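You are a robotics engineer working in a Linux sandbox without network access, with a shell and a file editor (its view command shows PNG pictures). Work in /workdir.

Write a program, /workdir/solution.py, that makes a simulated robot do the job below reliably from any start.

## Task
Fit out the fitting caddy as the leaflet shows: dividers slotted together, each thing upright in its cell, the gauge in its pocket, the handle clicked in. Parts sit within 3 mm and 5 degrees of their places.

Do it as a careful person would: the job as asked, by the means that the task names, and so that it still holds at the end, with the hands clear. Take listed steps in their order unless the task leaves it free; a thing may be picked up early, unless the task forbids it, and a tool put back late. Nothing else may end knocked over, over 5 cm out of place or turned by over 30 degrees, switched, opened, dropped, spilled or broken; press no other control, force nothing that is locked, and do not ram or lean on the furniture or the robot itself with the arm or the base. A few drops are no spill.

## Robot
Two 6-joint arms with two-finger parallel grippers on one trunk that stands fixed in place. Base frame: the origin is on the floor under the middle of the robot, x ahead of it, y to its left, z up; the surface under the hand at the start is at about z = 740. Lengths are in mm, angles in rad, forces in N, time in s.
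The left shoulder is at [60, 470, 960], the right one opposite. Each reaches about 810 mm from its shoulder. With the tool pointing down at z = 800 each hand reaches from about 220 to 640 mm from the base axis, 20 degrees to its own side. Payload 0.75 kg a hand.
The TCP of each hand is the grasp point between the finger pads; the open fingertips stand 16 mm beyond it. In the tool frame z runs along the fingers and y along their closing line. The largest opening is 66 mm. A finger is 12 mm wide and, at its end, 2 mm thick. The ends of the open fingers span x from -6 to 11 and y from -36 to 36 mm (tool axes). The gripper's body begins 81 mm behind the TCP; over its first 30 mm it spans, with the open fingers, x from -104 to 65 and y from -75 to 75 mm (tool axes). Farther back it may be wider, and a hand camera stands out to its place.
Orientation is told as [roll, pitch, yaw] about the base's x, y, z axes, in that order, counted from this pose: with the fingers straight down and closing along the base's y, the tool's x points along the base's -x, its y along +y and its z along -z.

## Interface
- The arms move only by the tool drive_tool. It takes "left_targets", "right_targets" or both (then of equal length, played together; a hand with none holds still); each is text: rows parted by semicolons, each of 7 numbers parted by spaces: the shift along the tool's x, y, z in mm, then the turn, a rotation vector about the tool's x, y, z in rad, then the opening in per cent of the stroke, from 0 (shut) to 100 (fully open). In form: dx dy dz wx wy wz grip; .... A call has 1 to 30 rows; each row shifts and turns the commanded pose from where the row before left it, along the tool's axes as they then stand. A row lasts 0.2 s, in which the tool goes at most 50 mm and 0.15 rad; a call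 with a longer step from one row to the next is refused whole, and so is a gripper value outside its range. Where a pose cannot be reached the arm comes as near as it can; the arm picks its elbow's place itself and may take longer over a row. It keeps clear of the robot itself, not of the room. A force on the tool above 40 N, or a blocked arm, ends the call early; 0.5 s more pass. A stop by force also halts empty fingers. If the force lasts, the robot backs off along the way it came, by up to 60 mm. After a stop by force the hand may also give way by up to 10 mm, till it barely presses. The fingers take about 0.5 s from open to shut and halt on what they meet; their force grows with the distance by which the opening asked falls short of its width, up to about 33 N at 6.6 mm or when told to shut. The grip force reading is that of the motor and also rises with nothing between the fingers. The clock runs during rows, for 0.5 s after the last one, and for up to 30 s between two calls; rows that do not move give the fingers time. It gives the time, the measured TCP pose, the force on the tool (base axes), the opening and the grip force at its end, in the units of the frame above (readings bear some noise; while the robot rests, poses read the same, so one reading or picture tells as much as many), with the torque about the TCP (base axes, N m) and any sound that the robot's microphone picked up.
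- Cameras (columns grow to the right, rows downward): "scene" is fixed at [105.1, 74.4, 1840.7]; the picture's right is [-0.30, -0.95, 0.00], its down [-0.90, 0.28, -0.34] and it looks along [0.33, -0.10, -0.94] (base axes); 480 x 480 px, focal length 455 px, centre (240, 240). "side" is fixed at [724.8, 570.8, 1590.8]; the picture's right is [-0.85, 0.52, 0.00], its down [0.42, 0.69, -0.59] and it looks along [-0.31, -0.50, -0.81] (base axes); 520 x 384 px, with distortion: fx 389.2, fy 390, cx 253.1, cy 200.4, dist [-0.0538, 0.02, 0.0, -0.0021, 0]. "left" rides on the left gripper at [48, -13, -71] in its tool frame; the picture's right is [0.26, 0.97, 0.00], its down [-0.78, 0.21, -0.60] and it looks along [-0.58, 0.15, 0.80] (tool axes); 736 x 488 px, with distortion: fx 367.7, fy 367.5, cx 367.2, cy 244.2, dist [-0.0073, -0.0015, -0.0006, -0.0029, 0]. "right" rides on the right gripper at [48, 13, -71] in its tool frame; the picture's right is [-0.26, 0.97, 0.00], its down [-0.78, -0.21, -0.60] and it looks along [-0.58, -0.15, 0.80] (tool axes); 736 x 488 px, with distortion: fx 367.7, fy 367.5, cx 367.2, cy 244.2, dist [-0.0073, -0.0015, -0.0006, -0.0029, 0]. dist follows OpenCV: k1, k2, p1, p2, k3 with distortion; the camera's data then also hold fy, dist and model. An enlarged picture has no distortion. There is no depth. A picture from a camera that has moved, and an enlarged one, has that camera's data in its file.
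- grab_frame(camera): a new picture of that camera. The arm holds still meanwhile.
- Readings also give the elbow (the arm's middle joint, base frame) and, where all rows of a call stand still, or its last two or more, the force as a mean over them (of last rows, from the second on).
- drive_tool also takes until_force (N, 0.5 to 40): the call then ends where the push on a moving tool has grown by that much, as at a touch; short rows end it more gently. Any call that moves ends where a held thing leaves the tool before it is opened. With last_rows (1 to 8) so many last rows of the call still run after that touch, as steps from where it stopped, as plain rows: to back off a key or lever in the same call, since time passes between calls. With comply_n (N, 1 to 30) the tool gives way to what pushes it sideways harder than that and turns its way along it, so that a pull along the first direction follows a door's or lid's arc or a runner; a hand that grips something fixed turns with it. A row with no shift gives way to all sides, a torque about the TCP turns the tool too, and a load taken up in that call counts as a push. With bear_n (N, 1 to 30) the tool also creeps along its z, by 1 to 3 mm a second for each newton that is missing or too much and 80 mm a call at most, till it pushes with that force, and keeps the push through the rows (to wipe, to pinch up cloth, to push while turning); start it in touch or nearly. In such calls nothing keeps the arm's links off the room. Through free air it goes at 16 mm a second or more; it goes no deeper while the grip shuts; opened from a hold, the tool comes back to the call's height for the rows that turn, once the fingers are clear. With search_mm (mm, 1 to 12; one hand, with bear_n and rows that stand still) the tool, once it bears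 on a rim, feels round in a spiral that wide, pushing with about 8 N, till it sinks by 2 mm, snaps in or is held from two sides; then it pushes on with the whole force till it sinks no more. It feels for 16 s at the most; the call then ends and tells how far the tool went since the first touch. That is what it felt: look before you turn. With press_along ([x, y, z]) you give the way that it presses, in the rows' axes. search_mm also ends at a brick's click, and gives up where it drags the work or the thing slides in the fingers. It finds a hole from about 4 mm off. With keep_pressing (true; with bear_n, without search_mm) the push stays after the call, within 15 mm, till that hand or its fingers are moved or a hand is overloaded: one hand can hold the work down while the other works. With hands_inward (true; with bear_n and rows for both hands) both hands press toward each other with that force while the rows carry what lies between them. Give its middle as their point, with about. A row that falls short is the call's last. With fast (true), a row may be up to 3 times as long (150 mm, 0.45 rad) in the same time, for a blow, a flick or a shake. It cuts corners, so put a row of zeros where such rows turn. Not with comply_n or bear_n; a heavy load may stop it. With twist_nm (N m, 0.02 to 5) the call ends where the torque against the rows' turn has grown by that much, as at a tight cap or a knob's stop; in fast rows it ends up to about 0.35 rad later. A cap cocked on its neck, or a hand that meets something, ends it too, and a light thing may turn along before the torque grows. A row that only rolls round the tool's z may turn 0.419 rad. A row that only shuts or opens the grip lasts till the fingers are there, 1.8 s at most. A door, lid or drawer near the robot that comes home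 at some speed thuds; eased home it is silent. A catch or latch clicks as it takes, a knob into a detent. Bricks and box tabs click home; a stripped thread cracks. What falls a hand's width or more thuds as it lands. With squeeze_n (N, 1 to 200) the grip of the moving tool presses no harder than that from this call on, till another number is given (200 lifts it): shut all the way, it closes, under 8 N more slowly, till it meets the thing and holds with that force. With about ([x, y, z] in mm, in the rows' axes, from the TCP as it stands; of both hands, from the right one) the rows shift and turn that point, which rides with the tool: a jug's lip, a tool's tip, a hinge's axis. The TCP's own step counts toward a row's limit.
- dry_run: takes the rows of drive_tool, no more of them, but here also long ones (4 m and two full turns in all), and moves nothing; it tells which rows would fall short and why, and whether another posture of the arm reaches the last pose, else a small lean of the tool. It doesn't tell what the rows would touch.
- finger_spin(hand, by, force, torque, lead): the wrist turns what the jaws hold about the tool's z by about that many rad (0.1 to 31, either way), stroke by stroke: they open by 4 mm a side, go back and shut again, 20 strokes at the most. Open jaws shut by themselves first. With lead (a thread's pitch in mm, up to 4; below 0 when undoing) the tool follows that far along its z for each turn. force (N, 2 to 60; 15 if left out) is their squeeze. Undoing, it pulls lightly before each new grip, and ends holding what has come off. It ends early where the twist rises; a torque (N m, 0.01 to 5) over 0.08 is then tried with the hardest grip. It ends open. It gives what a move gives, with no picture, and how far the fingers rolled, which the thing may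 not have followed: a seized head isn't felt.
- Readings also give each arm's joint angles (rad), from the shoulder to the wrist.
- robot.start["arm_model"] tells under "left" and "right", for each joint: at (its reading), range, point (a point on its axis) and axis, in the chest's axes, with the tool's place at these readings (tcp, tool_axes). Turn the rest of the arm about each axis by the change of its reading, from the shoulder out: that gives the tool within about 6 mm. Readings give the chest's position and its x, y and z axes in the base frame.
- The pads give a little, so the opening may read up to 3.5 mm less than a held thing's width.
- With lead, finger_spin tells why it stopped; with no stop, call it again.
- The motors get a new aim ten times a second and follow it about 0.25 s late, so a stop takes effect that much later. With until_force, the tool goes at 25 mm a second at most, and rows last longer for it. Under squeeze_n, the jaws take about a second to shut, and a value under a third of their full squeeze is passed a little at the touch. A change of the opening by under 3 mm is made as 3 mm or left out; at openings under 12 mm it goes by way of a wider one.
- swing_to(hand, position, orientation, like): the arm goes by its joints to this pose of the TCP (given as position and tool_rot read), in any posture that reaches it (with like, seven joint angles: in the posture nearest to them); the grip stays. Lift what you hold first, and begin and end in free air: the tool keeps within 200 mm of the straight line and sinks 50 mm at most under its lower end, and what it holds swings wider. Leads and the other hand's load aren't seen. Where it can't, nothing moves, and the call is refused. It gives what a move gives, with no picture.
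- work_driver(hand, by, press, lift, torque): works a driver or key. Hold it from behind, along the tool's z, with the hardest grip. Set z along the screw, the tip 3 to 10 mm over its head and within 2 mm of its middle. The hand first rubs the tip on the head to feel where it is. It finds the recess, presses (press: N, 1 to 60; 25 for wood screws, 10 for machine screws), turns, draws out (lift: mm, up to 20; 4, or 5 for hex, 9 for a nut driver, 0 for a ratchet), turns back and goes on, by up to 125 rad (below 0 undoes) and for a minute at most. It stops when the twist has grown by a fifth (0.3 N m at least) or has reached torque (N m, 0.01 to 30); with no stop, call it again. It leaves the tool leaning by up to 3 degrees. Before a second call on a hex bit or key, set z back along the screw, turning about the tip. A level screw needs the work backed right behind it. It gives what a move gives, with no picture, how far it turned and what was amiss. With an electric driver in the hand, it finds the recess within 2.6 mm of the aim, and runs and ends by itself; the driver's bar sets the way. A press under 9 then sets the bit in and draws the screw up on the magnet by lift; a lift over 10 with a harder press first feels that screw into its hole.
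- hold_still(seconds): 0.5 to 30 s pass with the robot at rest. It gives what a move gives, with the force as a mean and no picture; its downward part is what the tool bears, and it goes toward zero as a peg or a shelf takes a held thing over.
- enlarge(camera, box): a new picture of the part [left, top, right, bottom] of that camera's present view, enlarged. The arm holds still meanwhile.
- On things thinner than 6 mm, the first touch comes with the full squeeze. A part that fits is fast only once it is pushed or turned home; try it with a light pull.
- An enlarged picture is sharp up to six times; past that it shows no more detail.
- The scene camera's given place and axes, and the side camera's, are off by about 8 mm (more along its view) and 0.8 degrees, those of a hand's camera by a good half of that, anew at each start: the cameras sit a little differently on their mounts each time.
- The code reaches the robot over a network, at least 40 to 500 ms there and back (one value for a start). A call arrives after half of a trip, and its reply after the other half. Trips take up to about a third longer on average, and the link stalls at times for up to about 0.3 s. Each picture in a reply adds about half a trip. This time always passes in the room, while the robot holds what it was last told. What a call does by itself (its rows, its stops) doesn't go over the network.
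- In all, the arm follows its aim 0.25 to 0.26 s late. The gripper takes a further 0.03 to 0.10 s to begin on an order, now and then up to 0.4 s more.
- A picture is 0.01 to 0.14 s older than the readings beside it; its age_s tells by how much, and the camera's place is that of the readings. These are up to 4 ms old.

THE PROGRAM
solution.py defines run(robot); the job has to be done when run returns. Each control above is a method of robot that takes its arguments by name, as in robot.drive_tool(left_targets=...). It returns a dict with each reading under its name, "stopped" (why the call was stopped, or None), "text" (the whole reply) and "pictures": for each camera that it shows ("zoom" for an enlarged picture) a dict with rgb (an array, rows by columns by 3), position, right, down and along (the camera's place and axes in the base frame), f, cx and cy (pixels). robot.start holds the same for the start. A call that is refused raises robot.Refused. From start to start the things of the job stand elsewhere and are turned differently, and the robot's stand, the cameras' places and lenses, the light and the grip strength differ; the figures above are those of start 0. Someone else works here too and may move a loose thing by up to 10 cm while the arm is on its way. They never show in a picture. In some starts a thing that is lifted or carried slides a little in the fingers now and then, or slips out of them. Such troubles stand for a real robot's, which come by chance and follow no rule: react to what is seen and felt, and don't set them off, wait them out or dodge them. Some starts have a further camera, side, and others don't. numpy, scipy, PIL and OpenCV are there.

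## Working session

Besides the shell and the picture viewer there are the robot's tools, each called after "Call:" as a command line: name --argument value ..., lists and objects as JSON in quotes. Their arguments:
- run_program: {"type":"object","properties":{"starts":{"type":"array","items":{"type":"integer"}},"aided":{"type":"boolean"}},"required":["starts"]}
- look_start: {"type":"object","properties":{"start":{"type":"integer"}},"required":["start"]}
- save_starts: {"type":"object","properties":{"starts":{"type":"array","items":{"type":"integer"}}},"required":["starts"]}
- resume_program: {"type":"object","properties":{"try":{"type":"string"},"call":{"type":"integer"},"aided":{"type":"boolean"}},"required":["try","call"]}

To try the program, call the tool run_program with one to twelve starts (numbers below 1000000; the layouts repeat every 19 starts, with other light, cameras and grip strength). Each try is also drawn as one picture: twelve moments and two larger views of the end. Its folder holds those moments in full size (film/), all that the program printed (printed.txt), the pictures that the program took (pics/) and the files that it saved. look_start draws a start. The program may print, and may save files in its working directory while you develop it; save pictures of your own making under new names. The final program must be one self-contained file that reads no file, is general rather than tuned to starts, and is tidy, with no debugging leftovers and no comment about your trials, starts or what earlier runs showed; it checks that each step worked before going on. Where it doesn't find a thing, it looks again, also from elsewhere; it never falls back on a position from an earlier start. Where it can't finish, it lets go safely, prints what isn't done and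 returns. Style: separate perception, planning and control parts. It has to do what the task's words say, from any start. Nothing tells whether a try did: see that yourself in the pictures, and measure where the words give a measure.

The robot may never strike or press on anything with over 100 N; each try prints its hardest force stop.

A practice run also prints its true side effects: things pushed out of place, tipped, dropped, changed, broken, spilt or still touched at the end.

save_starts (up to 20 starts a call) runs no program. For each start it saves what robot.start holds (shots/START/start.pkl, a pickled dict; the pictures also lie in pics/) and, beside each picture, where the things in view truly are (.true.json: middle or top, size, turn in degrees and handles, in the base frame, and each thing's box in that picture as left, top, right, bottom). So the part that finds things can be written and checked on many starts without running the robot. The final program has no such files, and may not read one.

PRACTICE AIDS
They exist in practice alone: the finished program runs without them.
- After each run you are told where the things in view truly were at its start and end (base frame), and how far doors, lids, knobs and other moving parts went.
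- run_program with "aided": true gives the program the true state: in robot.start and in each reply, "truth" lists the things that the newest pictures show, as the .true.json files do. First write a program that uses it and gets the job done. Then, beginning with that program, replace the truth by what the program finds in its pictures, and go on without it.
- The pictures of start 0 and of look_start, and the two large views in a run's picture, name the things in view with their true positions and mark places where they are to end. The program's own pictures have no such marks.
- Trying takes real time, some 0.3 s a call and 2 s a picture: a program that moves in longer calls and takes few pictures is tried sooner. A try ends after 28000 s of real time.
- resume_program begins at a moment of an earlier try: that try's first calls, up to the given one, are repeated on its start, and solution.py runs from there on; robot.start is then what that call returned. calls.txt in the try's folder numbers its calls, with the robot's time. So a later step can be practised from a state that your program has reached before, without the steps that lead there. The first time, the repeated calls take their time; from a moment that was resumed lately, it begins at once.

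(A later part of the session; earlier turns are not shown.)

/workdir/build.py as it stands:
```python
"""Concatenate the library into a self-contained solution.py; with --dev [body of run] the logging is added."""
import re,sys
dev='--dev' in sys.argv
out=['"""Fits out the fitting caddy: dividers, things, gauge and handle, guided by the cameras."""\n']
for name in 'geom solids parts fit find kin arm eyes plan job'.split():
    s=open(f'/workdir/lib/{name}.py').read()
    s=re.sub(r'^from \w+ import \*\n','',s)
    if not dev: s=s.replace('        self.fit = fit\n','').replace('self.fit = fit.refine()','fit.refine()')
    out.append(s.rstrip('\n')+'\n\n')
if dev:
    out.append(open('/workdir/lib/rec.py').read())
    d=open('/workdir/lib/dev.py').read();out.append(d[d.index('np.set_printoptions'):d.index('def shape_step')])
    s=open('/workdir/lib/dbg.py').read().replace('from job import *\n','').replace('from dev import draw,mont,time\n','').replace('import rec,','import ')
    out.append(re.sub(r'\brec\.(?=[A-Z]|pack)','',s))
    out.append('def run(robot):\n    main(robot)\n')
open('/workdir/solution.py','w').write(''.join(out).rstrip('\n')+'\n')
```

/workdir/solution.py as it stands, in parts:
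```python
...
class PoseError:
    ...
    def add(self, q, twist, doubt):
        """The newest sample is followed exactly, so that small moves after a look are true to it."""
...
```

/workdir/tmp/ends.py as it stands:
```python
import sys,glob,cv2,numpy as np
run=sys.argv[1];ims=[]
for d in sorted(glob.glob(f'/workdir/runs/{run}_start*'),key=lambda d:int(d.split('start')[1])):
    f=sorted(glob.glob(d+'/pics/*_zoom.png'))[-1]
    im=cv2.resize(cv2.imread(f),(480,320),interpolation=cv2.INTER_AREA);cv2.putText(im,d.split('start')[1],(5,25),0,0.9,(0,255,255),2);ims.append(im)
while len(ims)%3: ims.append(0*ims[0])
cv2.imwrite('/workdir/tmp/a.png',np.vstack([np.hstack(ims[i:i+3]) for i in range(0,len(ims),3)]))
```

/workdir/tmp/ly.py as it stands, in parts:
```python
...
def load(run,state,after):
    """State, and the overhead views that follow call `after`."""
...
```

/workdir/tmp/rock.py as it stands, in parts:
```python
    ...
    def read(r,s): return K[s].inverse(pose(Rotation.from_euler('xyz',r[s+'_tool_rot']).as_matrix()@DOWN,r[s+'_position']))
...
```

View /workdir/tmp/a.png

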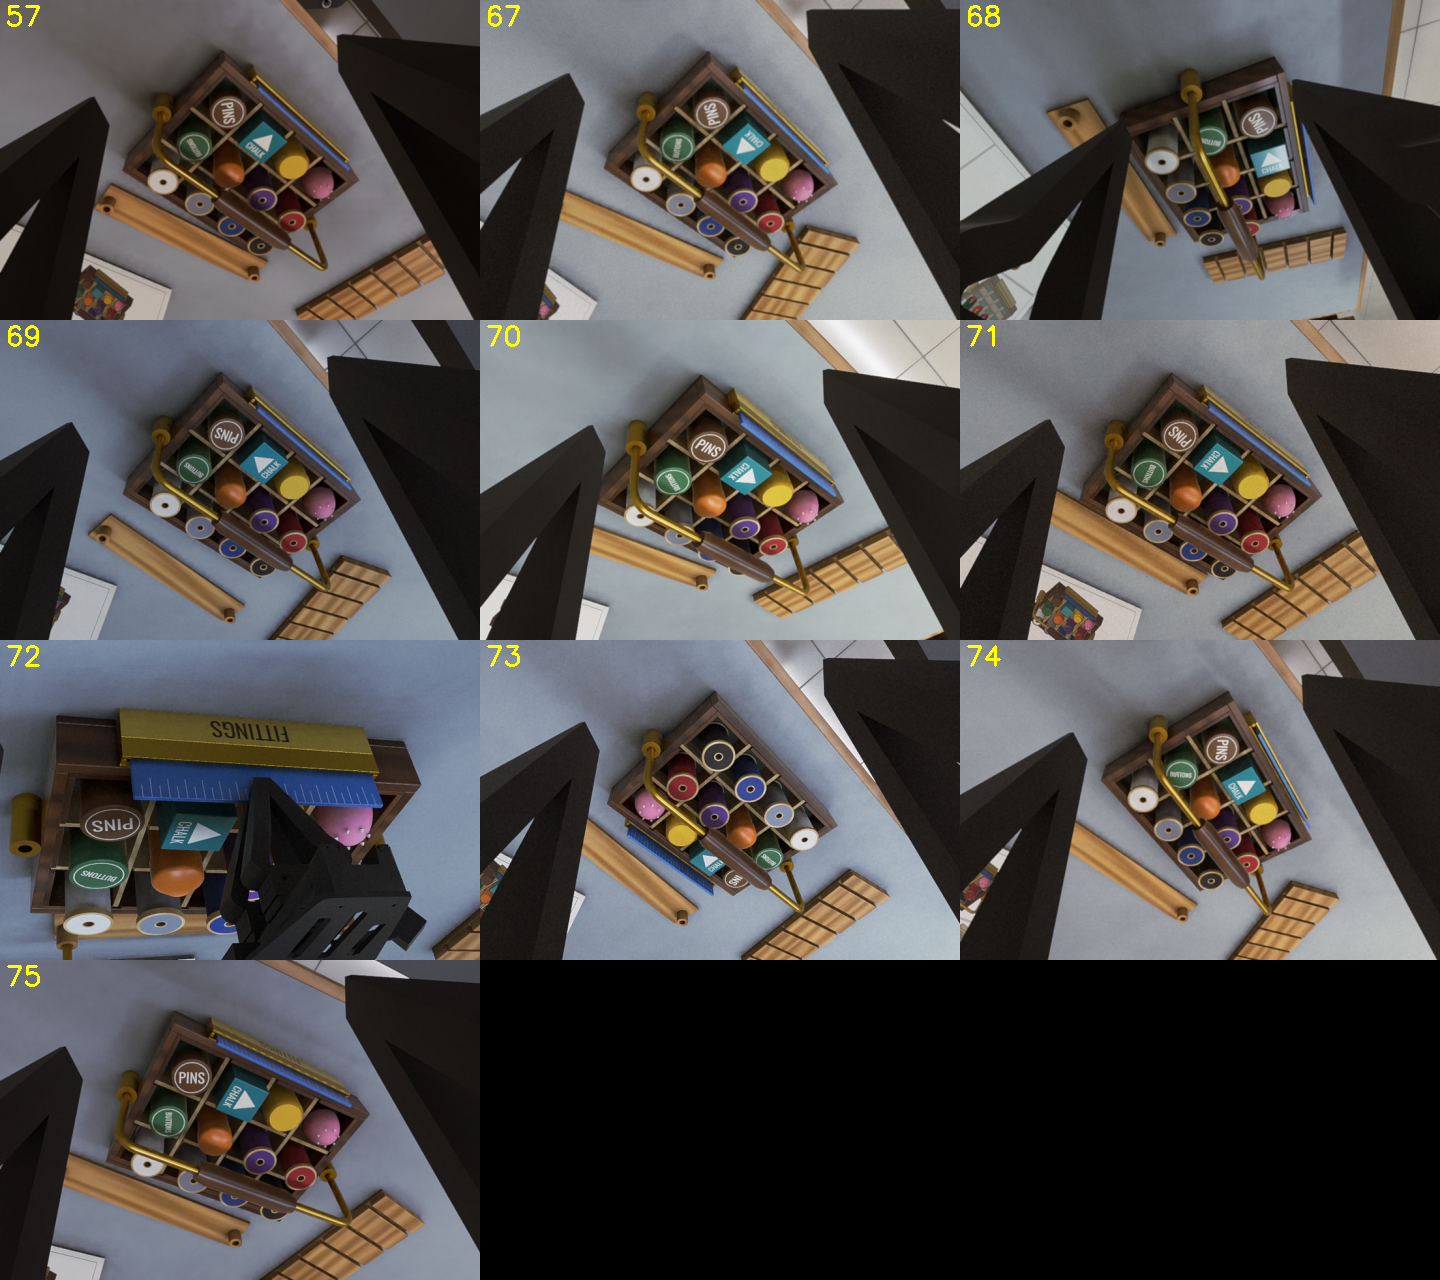

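```bash
cd /workdir; export OMP_NUM_THREADS=1; sed -i "s|sorted(glob.glob(d+'/pics/\*_zoom.png'))\[-1\]|max(glob.glob(d+'/pics/*_zoom.png'),key=lambda f:int(f.split('/')[-1].split('_')[0]))|" tmp/ends.py; python build.py; wc solution.py; python -m pyflakes solution.py 2>&1 | head; sed -n 1,145p solution.py; python - <<'E'
import re,ast,collections
s=open('/workdir/solution.py').read();t=ast.parse(s)
names=collections.Counter(re.findall(r'[A-Za-z_]\w*',s))
defs=set()
for n in ast.walk(t):
    if isinstance(n,(ast.FunctionDef,ast.ClassDef)): defs.add(n.name)
    if isinstance(n,ast.Name) and isinstance(n.ctx,ast.Store): defs.add(n.id)
    if isinstance(n,ast.Attribute) and isinstance(n.ctx,ast.Store): defs.add(n.attr)
    if isinstance(n,ast.alias): defs.add((n.asname or n.name).split('.')[0])
    if isinstance(n,ast.arg): defs.add(n.arg)
print('used once:',sorted(d for d in defs if names[d]<2))
L=s.split('\n');print('long lines',sum(len(l)>120 for l in L),max(map(len,L)))
E
python -c "
import cv2;im=cv2.imread('/workdir/runs/035_start72/film.png');cv2.imwrite('/workdir/tmp/a.png',im[600:])"
```

```text
  2368  14424 119036 solution.py
python3.13: No module named pyflakes
"""Fits out the fitting caddy: dividers, things, gauge and handle, guided by the cameras."""
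import collections
import contextlib
import functools
import itertools

import cv2
import numpy as np
from scipy.optimize import linear_sum_assignment, linprog
from scipy.spatial import ConvexHull
from scipy.spatial.transform import Rotation

# ======================================================================================
# Geometry. Lengths are in mm, angles in rad, poses are 4 x 4 matrices.
# ======================================================================================

DEG = np.pi / 180
X, Y, Z = np.eye(3)
DOWN = np.diag([-1.0, 1.0, -1.0])       # the tool's axes at roll = pitch = yaw = 0
TABLE = 740.0
norm = np.linalg.norm


def unit(v):
    v = np.asarray(v, float)
    return v / np.maximum(norm(v, axis=-1, keepdims=True), 1e-12)


def turn(rotvec):
    return cv2.Rodrigues(np.array(rotvec, float).reshape(3, 1))[0]


def rotvec(R):
    return Rotation.from_matrix(R).as_rotvec()


def pose(R=np.eye(3), p=(0, 0, 0)):
    T = np.eye(4)
    T[:3, :3], T[:3, 3] = R, p
    return T


def shift(x, y, z):
    return pose(p=(x, y, z))


def upright(x, y, z, yaw=0.0):
    return pose(turn(Z * yaw), (x, y, z))


def inv(T):
    return pose(T[:3, :3].T, -T[:3, :3].T @ T[:3, 3])


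def apply(T, points):
    return np.asarray(points, float) @ T[:3, :3].T + T[:3, 3]


def nudged(T, twist):
    """T shifted by twist[:3] and turned about its own origin by twist[3:], in base axes."""
    return pose(turn(twist[3:]) @ T[:3, :3], T[:3, 3] + twist[:3])


def twist_between(A, B):
    """The twist for which nudged(A, twist) is B."""
    return np.r_[B[:3, 3] - A[:3, 3], rotvec(B[:3, :3] @ A[:3, :3].T)]


def between(A, B, step):
    """Poses on the straight way from A (left out) to B; a turn counts at an arm of 200 mm."""
    twist = twist_between(A, B)
    count = int(max(norm(twist[:3]), 200 * norm(twist[3:])) / step) + 1
    return [nudged(A, twist * (k + 1) / count) for k in range(count)]


def along_edges(points, spacing):
    """Points on all lines between these points."""
    return np.vstack([np.linspace(a, b, int(norm(b - a) / spacing) + 2) for a, b in itertools.combinations(points, 2)])


def nearest_rotation(M):
    U, _, V = np.linalg.svd(M)
    return U @ V


def yaw_of(T):
    return np.arctan2(T[1, 0], T[0, 0])


def tilt_of(T):
    return np.arccos(np.clip(T[2, 2], -1, 1))


def wrap(angle, period=2 * np.pi):
    return (angle + period / 2) % period - period / 2


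def cross_matrix(v):
    return np.cross(np.eye(3), v)


def spread(mm, deg, axes=np.eye(3), lever=(0, 0, 0)):
    """Twists (columns) that span one standard deviation of a pose: shifts along `axes` and
    turns about them, through a point that lies `lever` from the pose's origin."""
    S = np.zeros((6, 6))
    S[:3, :3] = axes * mm
    S[3:, 3:] = axes * np.multiply(deg, DEG)
    S[:3, 3:] = cross_matrix(lever) @ S[3:, 3:]
    return S


class Frame:
    """A pose T that may ride on another frame."""

    def __init__(self, T=np.eye(4), parent=None):
        self.parent = parent
        self.T = T

    @property
    def T(self):
        return self.parent.T @ self.local if self.parent else self.local

    @T.setter
    def T(self, T):
        self.set_local(inv(self.parent.T) @ T if self.parent else T)

    def set_local(self, T):
        self.local = pose(nearest_rotation(T[:3, :3]), T[:3, 3])

    @property
    def p(self):
        return self.T[:3, 3]

    def ride(self, parent):
        T, self.parent = self.T, parent
        self.T = T

    def chain(self):
        return [self] + (self.parent.chain() if self.parent else [])


# ======================================================================================
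# Solids: what parts are made of, for casting rays and for drawing their edges.
# ======================================================================================

used once: []
long lines 28 144
```

View /workdir/tmp/a.png

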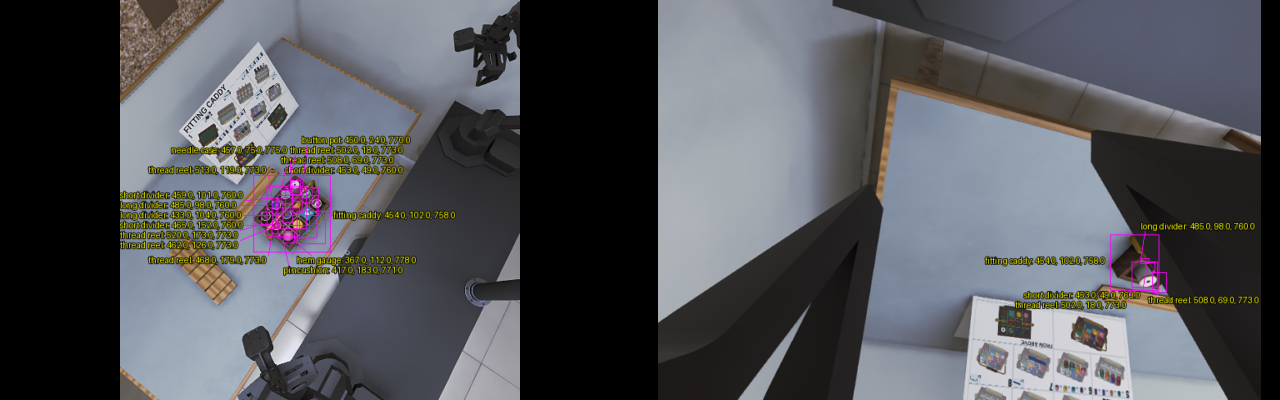

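```bash
cd /workdir; export OMP_NUM_THREADS=1; python - <<'E'
import cv2,numpy as np,json,glob
# re-project each start's scene picture to a top view on the floor (z=0): walls' foot lines become true there
tiles=[]
for s in (57,67,68,69,70,71,72,73,74,75):
    row=[]
    for cam in ('scene','side'):
        f=f'runs/035_start{s}/pics/000_{cam}'
        if not glob.glob(f+'.json'): continue
        j=json.load(open(f+'.json'));im=cv2.imread(f+'.png')
        R=np.array([j['right'],j['down'],j['along']]);p=np.array(j['position'])
        xs=np.arange(1000,-500,-5.);ys=np.arange(1100,-1100,-5.)
        G=np.stack(np.meshgrid(xs,ys,[0],indexing='ij'),-1)[:,:,0]
        L=(G-p)@R.T;u=(L[...,0]/L[...,2]*j['f']+j['cx']).astype(np.float32);v=(L[...,1]/L[...,2]*j['f']+j['cy']).astype(np.float32)
        o=cv2.remap(im,u,v,cv2.INTER_LINEAR)
        for y in (-800,-660,660,800): c=int((1100-y)/5);cv2.line(o,(c,0),(c,299),(0,0,255) if abs(y)<700 else (0,255,0),1)
        cv2.putText(o,f'{s} {cam}',(3,15),0,0.5,(0,255,255),1);tiles.append(o)
        break
while len(tiles)%3: tiles.append(0*tiles[0])
cv2.imwrite('tmp/a.png',np.vstack([np.hstack(tiles[i:i+3]) for i in range(0,len(tiles),3)]))
E
```

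```text
(no output)
```

View /workdir/tmp/a.png

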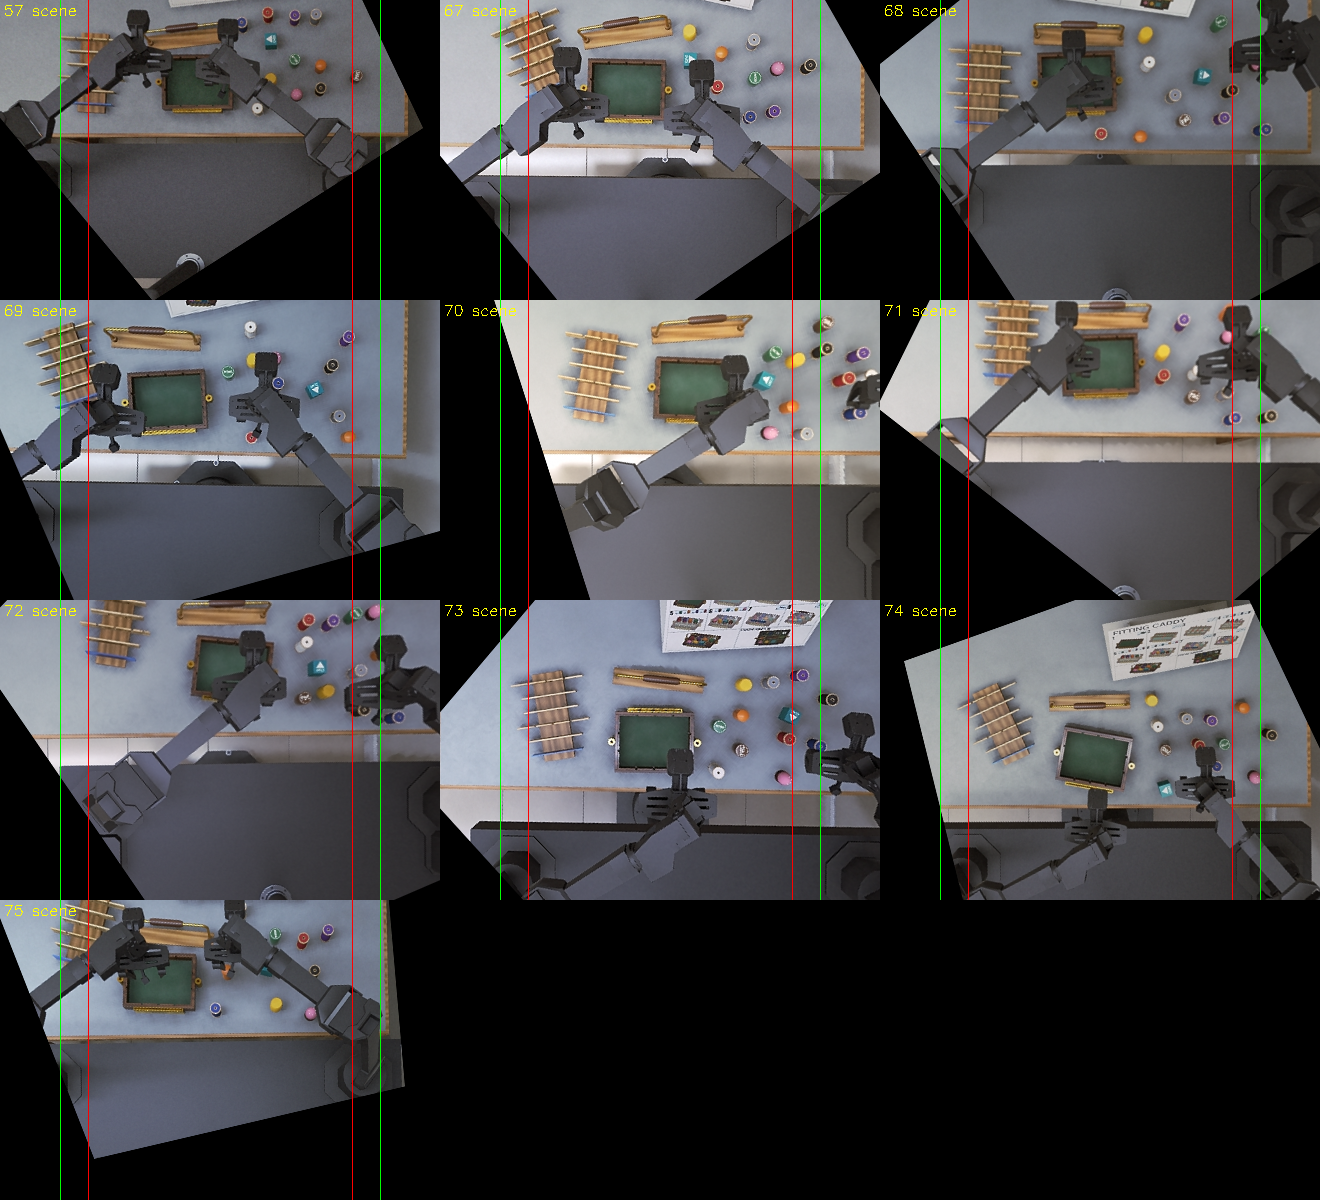

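```bash
cd /workdir; export OMP_NUM_THREADS=1; python - <<'E'
import cv2,numpy as np,json,glob
tiles=[]
for s in range(19):
    c=[]
    for d in glob.glob('runs/0*_start*'):
        try: n=int(d.split('start')[1])
        except: continue
        if n%19!=s: continue
        for f in glob.glob(d+'/pics/00[3-9]_right.json')[:1]: c.append((d,f))
    if not c: continue
    f=sorted(c)[-1][1];j=json.load(open(f));im=cv2.imread(f[:-4]+'png')
    R=np.array([j['right'],j['down'],j['along']]);p=np.array(j['position'])
    row=[]
    xs=np.arange(700,-150,-4.);ys=np.arange(-300,-1300,-4.)
    G=np.stack(np.meshgrid(xs,ys,[0],indexing='ij'),-1)[:,:,0]
    L=(G-p)@R.T;u=(L[...,0]/L[...,2]*j['f']+j['cx']).astype(np.float32);v=(L[...,1]/L[...,2]*j['f']+j['cy']).astype(np.float32)
    o=cv2.remap(im,u,v,cv2.INTER_LINEAR)
    for y in (-660,-760,-860): k=int((-300-y)/4);cv2.line(o,(k,0),(k,60),(0,0,255) if y==-660 else (0,255,0),1);cv2.line(o,(k,190),(k,230),(0,0,255) if y==-660 else (0,255,0),1)
    cv2.putText(o,f'{s}',(3,15),0,0.5,(0,255,255),1);tiles.append(o)
while len(tiles)%5: tiles.append(0*tiles[0])
cv2.imwrite('tmp/a.png',np.vstack([np.hstack(tiles[i:i+5]) for i in range(0,len(tiles),5)]))
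E
```

```text
(no output)
```

View /workdir/tmp/a.png

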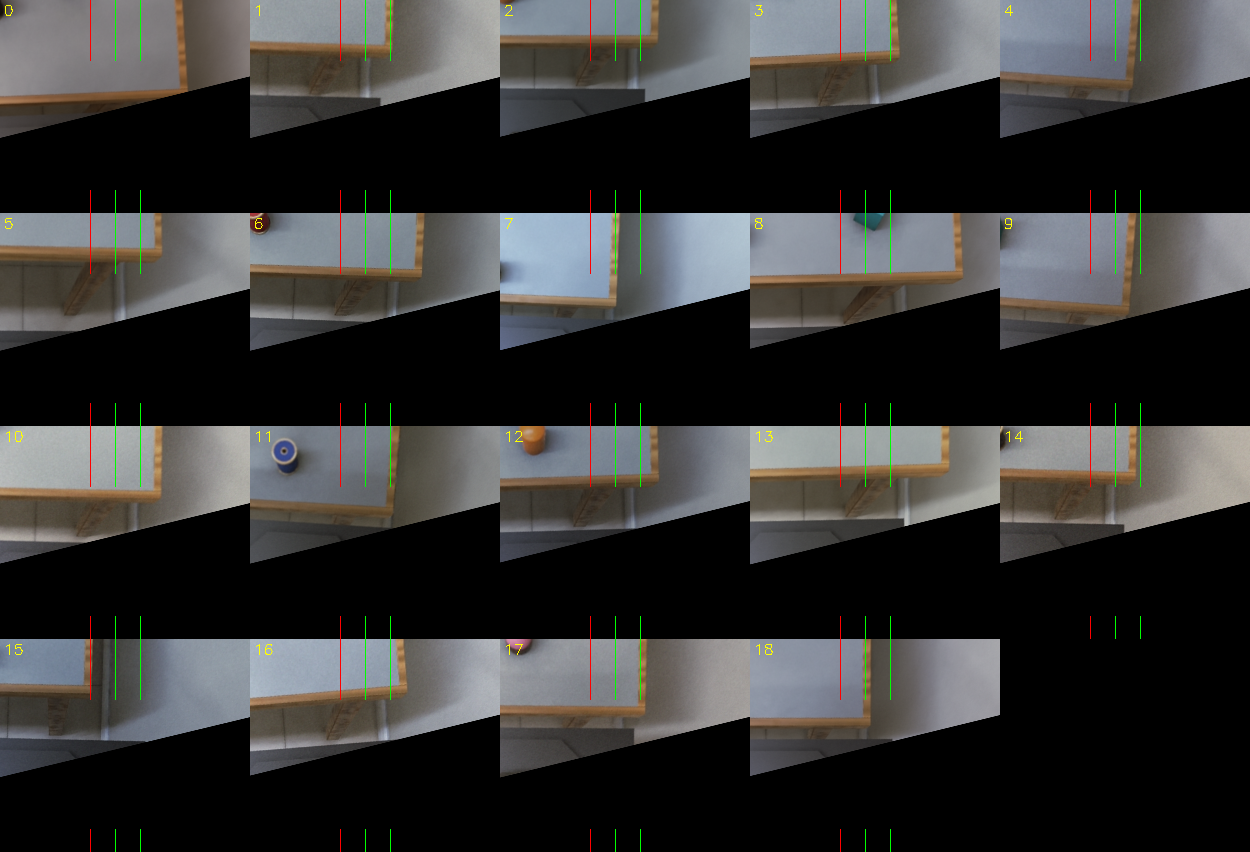

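```bash
cd /workdir; export OMP_NUM_THREADS=1; sed -i 's/for w in (0.6,1.0,1.4,1.8)\]+.*:$/for w in (0.7,0.8,0.9,1.0,1.1)]:/' tmp/park.py; python tmp/park.py | cut -c1-200 | head -7; awk 'length>120{print FILENAME":"FNR": "$0}' lib/{geom,solids,parts,fit,find,kin,arm,eyes,plan,job}.py
```

```text
now [-0.03 -0.77  1.96  0.    1.95 -0.53] ease 0.25 starts 42 max cm2 267.75 xmax 470.0 hand box [ 104. -555. 1113.] [ 280. -393. 1354.] elbow [-105. -465. 1217.]
w0.7 [-0.73 -0.77  1.96  0.    1.95 -0.53] ease 0.25 starts 7 max cm2 92.25 xmax 335.0 hand box [  81. -625. 1113.] [ 253. -465. 1354.] elbow [ -63. -360. 1217.]
w0.8 [-0.83 -0.77  1.96  0.    1.95 -0.53] ease 0.25 starts 5 max cm2 49.5 xmax 320.0 hand box [  75. -634. 1113.] [ 245. -472. 1354.] elbow [ -52. -348. 1217.]
w0.9 [-0.93 -0.77  1.96  0.    1.95 -0.53] ease 0.25 starts 4 max cm2 18.0 xmax 290.0 hand box [  67. -641. 1113.] [ 236. -478. 1354.] elbow [ -39. -337. 1217.]
w1.0 [-1.03 -0.77  1.96  0.    1.95 -0.53] ease 0.25 starts 2 max cm2 6.75 xmax 245.0 hand box [  53. -647. 1113.] [ 225. -485. 1354.] elbow [ -25. -328. 1217.]
w1.1 [-1.13 -0.77  1.96  0.    1.95 -0.53] ease 0.25 starts 0 max cm2 0.0 xmax None hand box [  38. -657. 1113.] [ 212. -491. 1354.] elbow [ -11. -320. 1217.]
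477 [[ 247.41 -610.74]
lib/parts.py:162:     needle_case = lathe([(16.1, 0), (16.1, 34)], 'orange') + lathe([(17.3, 34), (17.3, 49.8), (12.8, 54.5), (4, 57)], 'orange')
lib/parts.py:163:     pincushion = lathe([(19.2, 0), (19.2, 22.1)], 'walnut') + lathe([(19.2, 22.1), (17.8, 33), (14.2, 41), (5, 46.3)], 'pink')
lib/fit.py:123:         across = unit(view.project(points + 0.1 * unit(along[line])) - pixels) @ [[0, 1], [-1, 0]] * grain_at(points)[:, None]
lib/fit.py:135:         self.weight = np.where(plain[use], 0.4, 1.0) * np.minimum(1, 1.5 * lengths / counts.clip(1) / spacing)[self.line]
lib/find.py:37:         misfit = (error[:, 0] / (0.55 - 0.3 * normal[:, 2].clip(0))) ** 2 + (norm(error[:, 1:], axis=1) / (0.09 + 0.25 * vivid)) ** 2
lib/find.py:58:         np.copyto(plan, cv2.remap(view.image - view.tint(), pixels, None, cv2.INTER_LINEAR, borderMode=cv2.BORDER_REPLICATE), where=seen)
lib/find.py:69:     return 1.0 if origin is None else 0.72 + 0.28 * np.exp(-0.5 * (norm(points[..., :2] - origin[:2], axis=-1) / 130) ** 2)
lib/find.py:89:     mask = cv2.dilate(solid.reshape(len(span), -1).astype(np.float32), cv2.getStructuringElement(cv2.MORPH_ELLIPSE, (7, 7)))
lib/kin.py:44:         bend = np.arccos(np.clip((x * x + y * y + z * z - upper ** 2 - self.FORE ** 2) / (2 * upper * self.FORE), -1, 1))
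lib/kin.py:46:         shoulder = np.arctan2(np.hypot(x, y), z) - np.arctan2(self.FORE * np.sin(bend), upper + self.FORE * np.cos(bend)) - kink
lib/kin.py:121:             K[6 * i:6 * i + 6, 6 * i:6 * i + 6] += (doubt + np.diag(self.NOISE ** 2)) * (0.003 if i == len(doubts) - 1 else 1)
lib/arm.py:40:         return self.reading['stopped'] or ('a pose was out of reach' if 'out of reach' in self.reading['text'] else None)
lib/arm.py:140:             self.arrive(aim, self.link.move('drive_tool', **{f'{self.name}_targets': '; '.join(rows)}, squeeze_n=self.squeeze))
lib/eyes.py:19:             Round(arm.kinematics.shoulder - 130 * Z, arm.kinematics.shoulder + 50 * Z, 75, 75, 'robot', drawn=False) for arm in arms])
lib/eyes.py:199:             trials.append((clarity + fit.support()[0] - 0.01 * width, fit, fit.state, fit.support()[0], presence(fit, part)))
lib/plan.py:94:                               norm(rotvec((inv(part.T) @ T)[:3, :3])), T) for T in twins(part, goal)), key=lambda option: option[:2])
lib/plan.py:101:                    for arm in self.arms for twin in twins(handle, np.eye(4)) for lean in LEANS for roll in (0, 15 * DEG, -15 * DEG)]
lib/plan.py:102:         cost, arm, grip = min(((cost + self.pose_cost(arm, handle.T @ grip, STROKE, self.obstacles(arm, handle)), arm, grip)
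lib/plan.py:125:         return min(((self.pose_cost(arm, twin @ grip, part.breadth(grip) + play, bodies), twin) for twin in twins(part, T)),
lib/plan.py:246:             return min(self.room(apply(T, points), margins, bodies, reach, CRUISING_ROOM), self.apart(arm, q, T, (other.hand, other.limbs)) - 5)
lib/plan.py:250:             raised = [[lifted(kinematics, q, z) for z in np.linspace(0, max(low + lift - kinematics.forward(q)[2, 3], 0), 6)]
lib/plan.py:253:             if min(kinematics.ease(q) for q in raised[0] + raised[1] + way) < min(0, *map(kinematics.ease, ends)) - 1e-6:
lib/plan.py:273:         R = Rotation.align_vectors([ray, np.cross(Z, ray)], [mount[:3, :3] @ window(arm), Y], [np.inf, 1])[0].as_matrix()
lib/plan.py:285:             q = self.aimed(arm, target, np.arctan2(home[1], home[0]) + aside * DEG * arm.side, elevation * DEG, distance)
lib/plan.py:300:                                   for azimuth in range(54, 200, 18) for elevation, distance in ((33, 440), (45, 420), (58, 400))]
lib/plan.py:306:             if ray @ camera[:3, :3] @ window(observer) < 0.96 or norm(eye - target) > 520 or not self.clear(observer, q, stages):
lib/job.py:136:         way, plate = min(((self.planner.cheapest(plate, righted(plate), None), plate) for plate in self.eyes.family(rack)[1:]),
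lib/job.py:234:                 stages[2:20, 2:] += np.c_[np.cos(phase), np.sin(phase)] * np.linspace(0.3, 1, 18)[:, None] * part.groping
```

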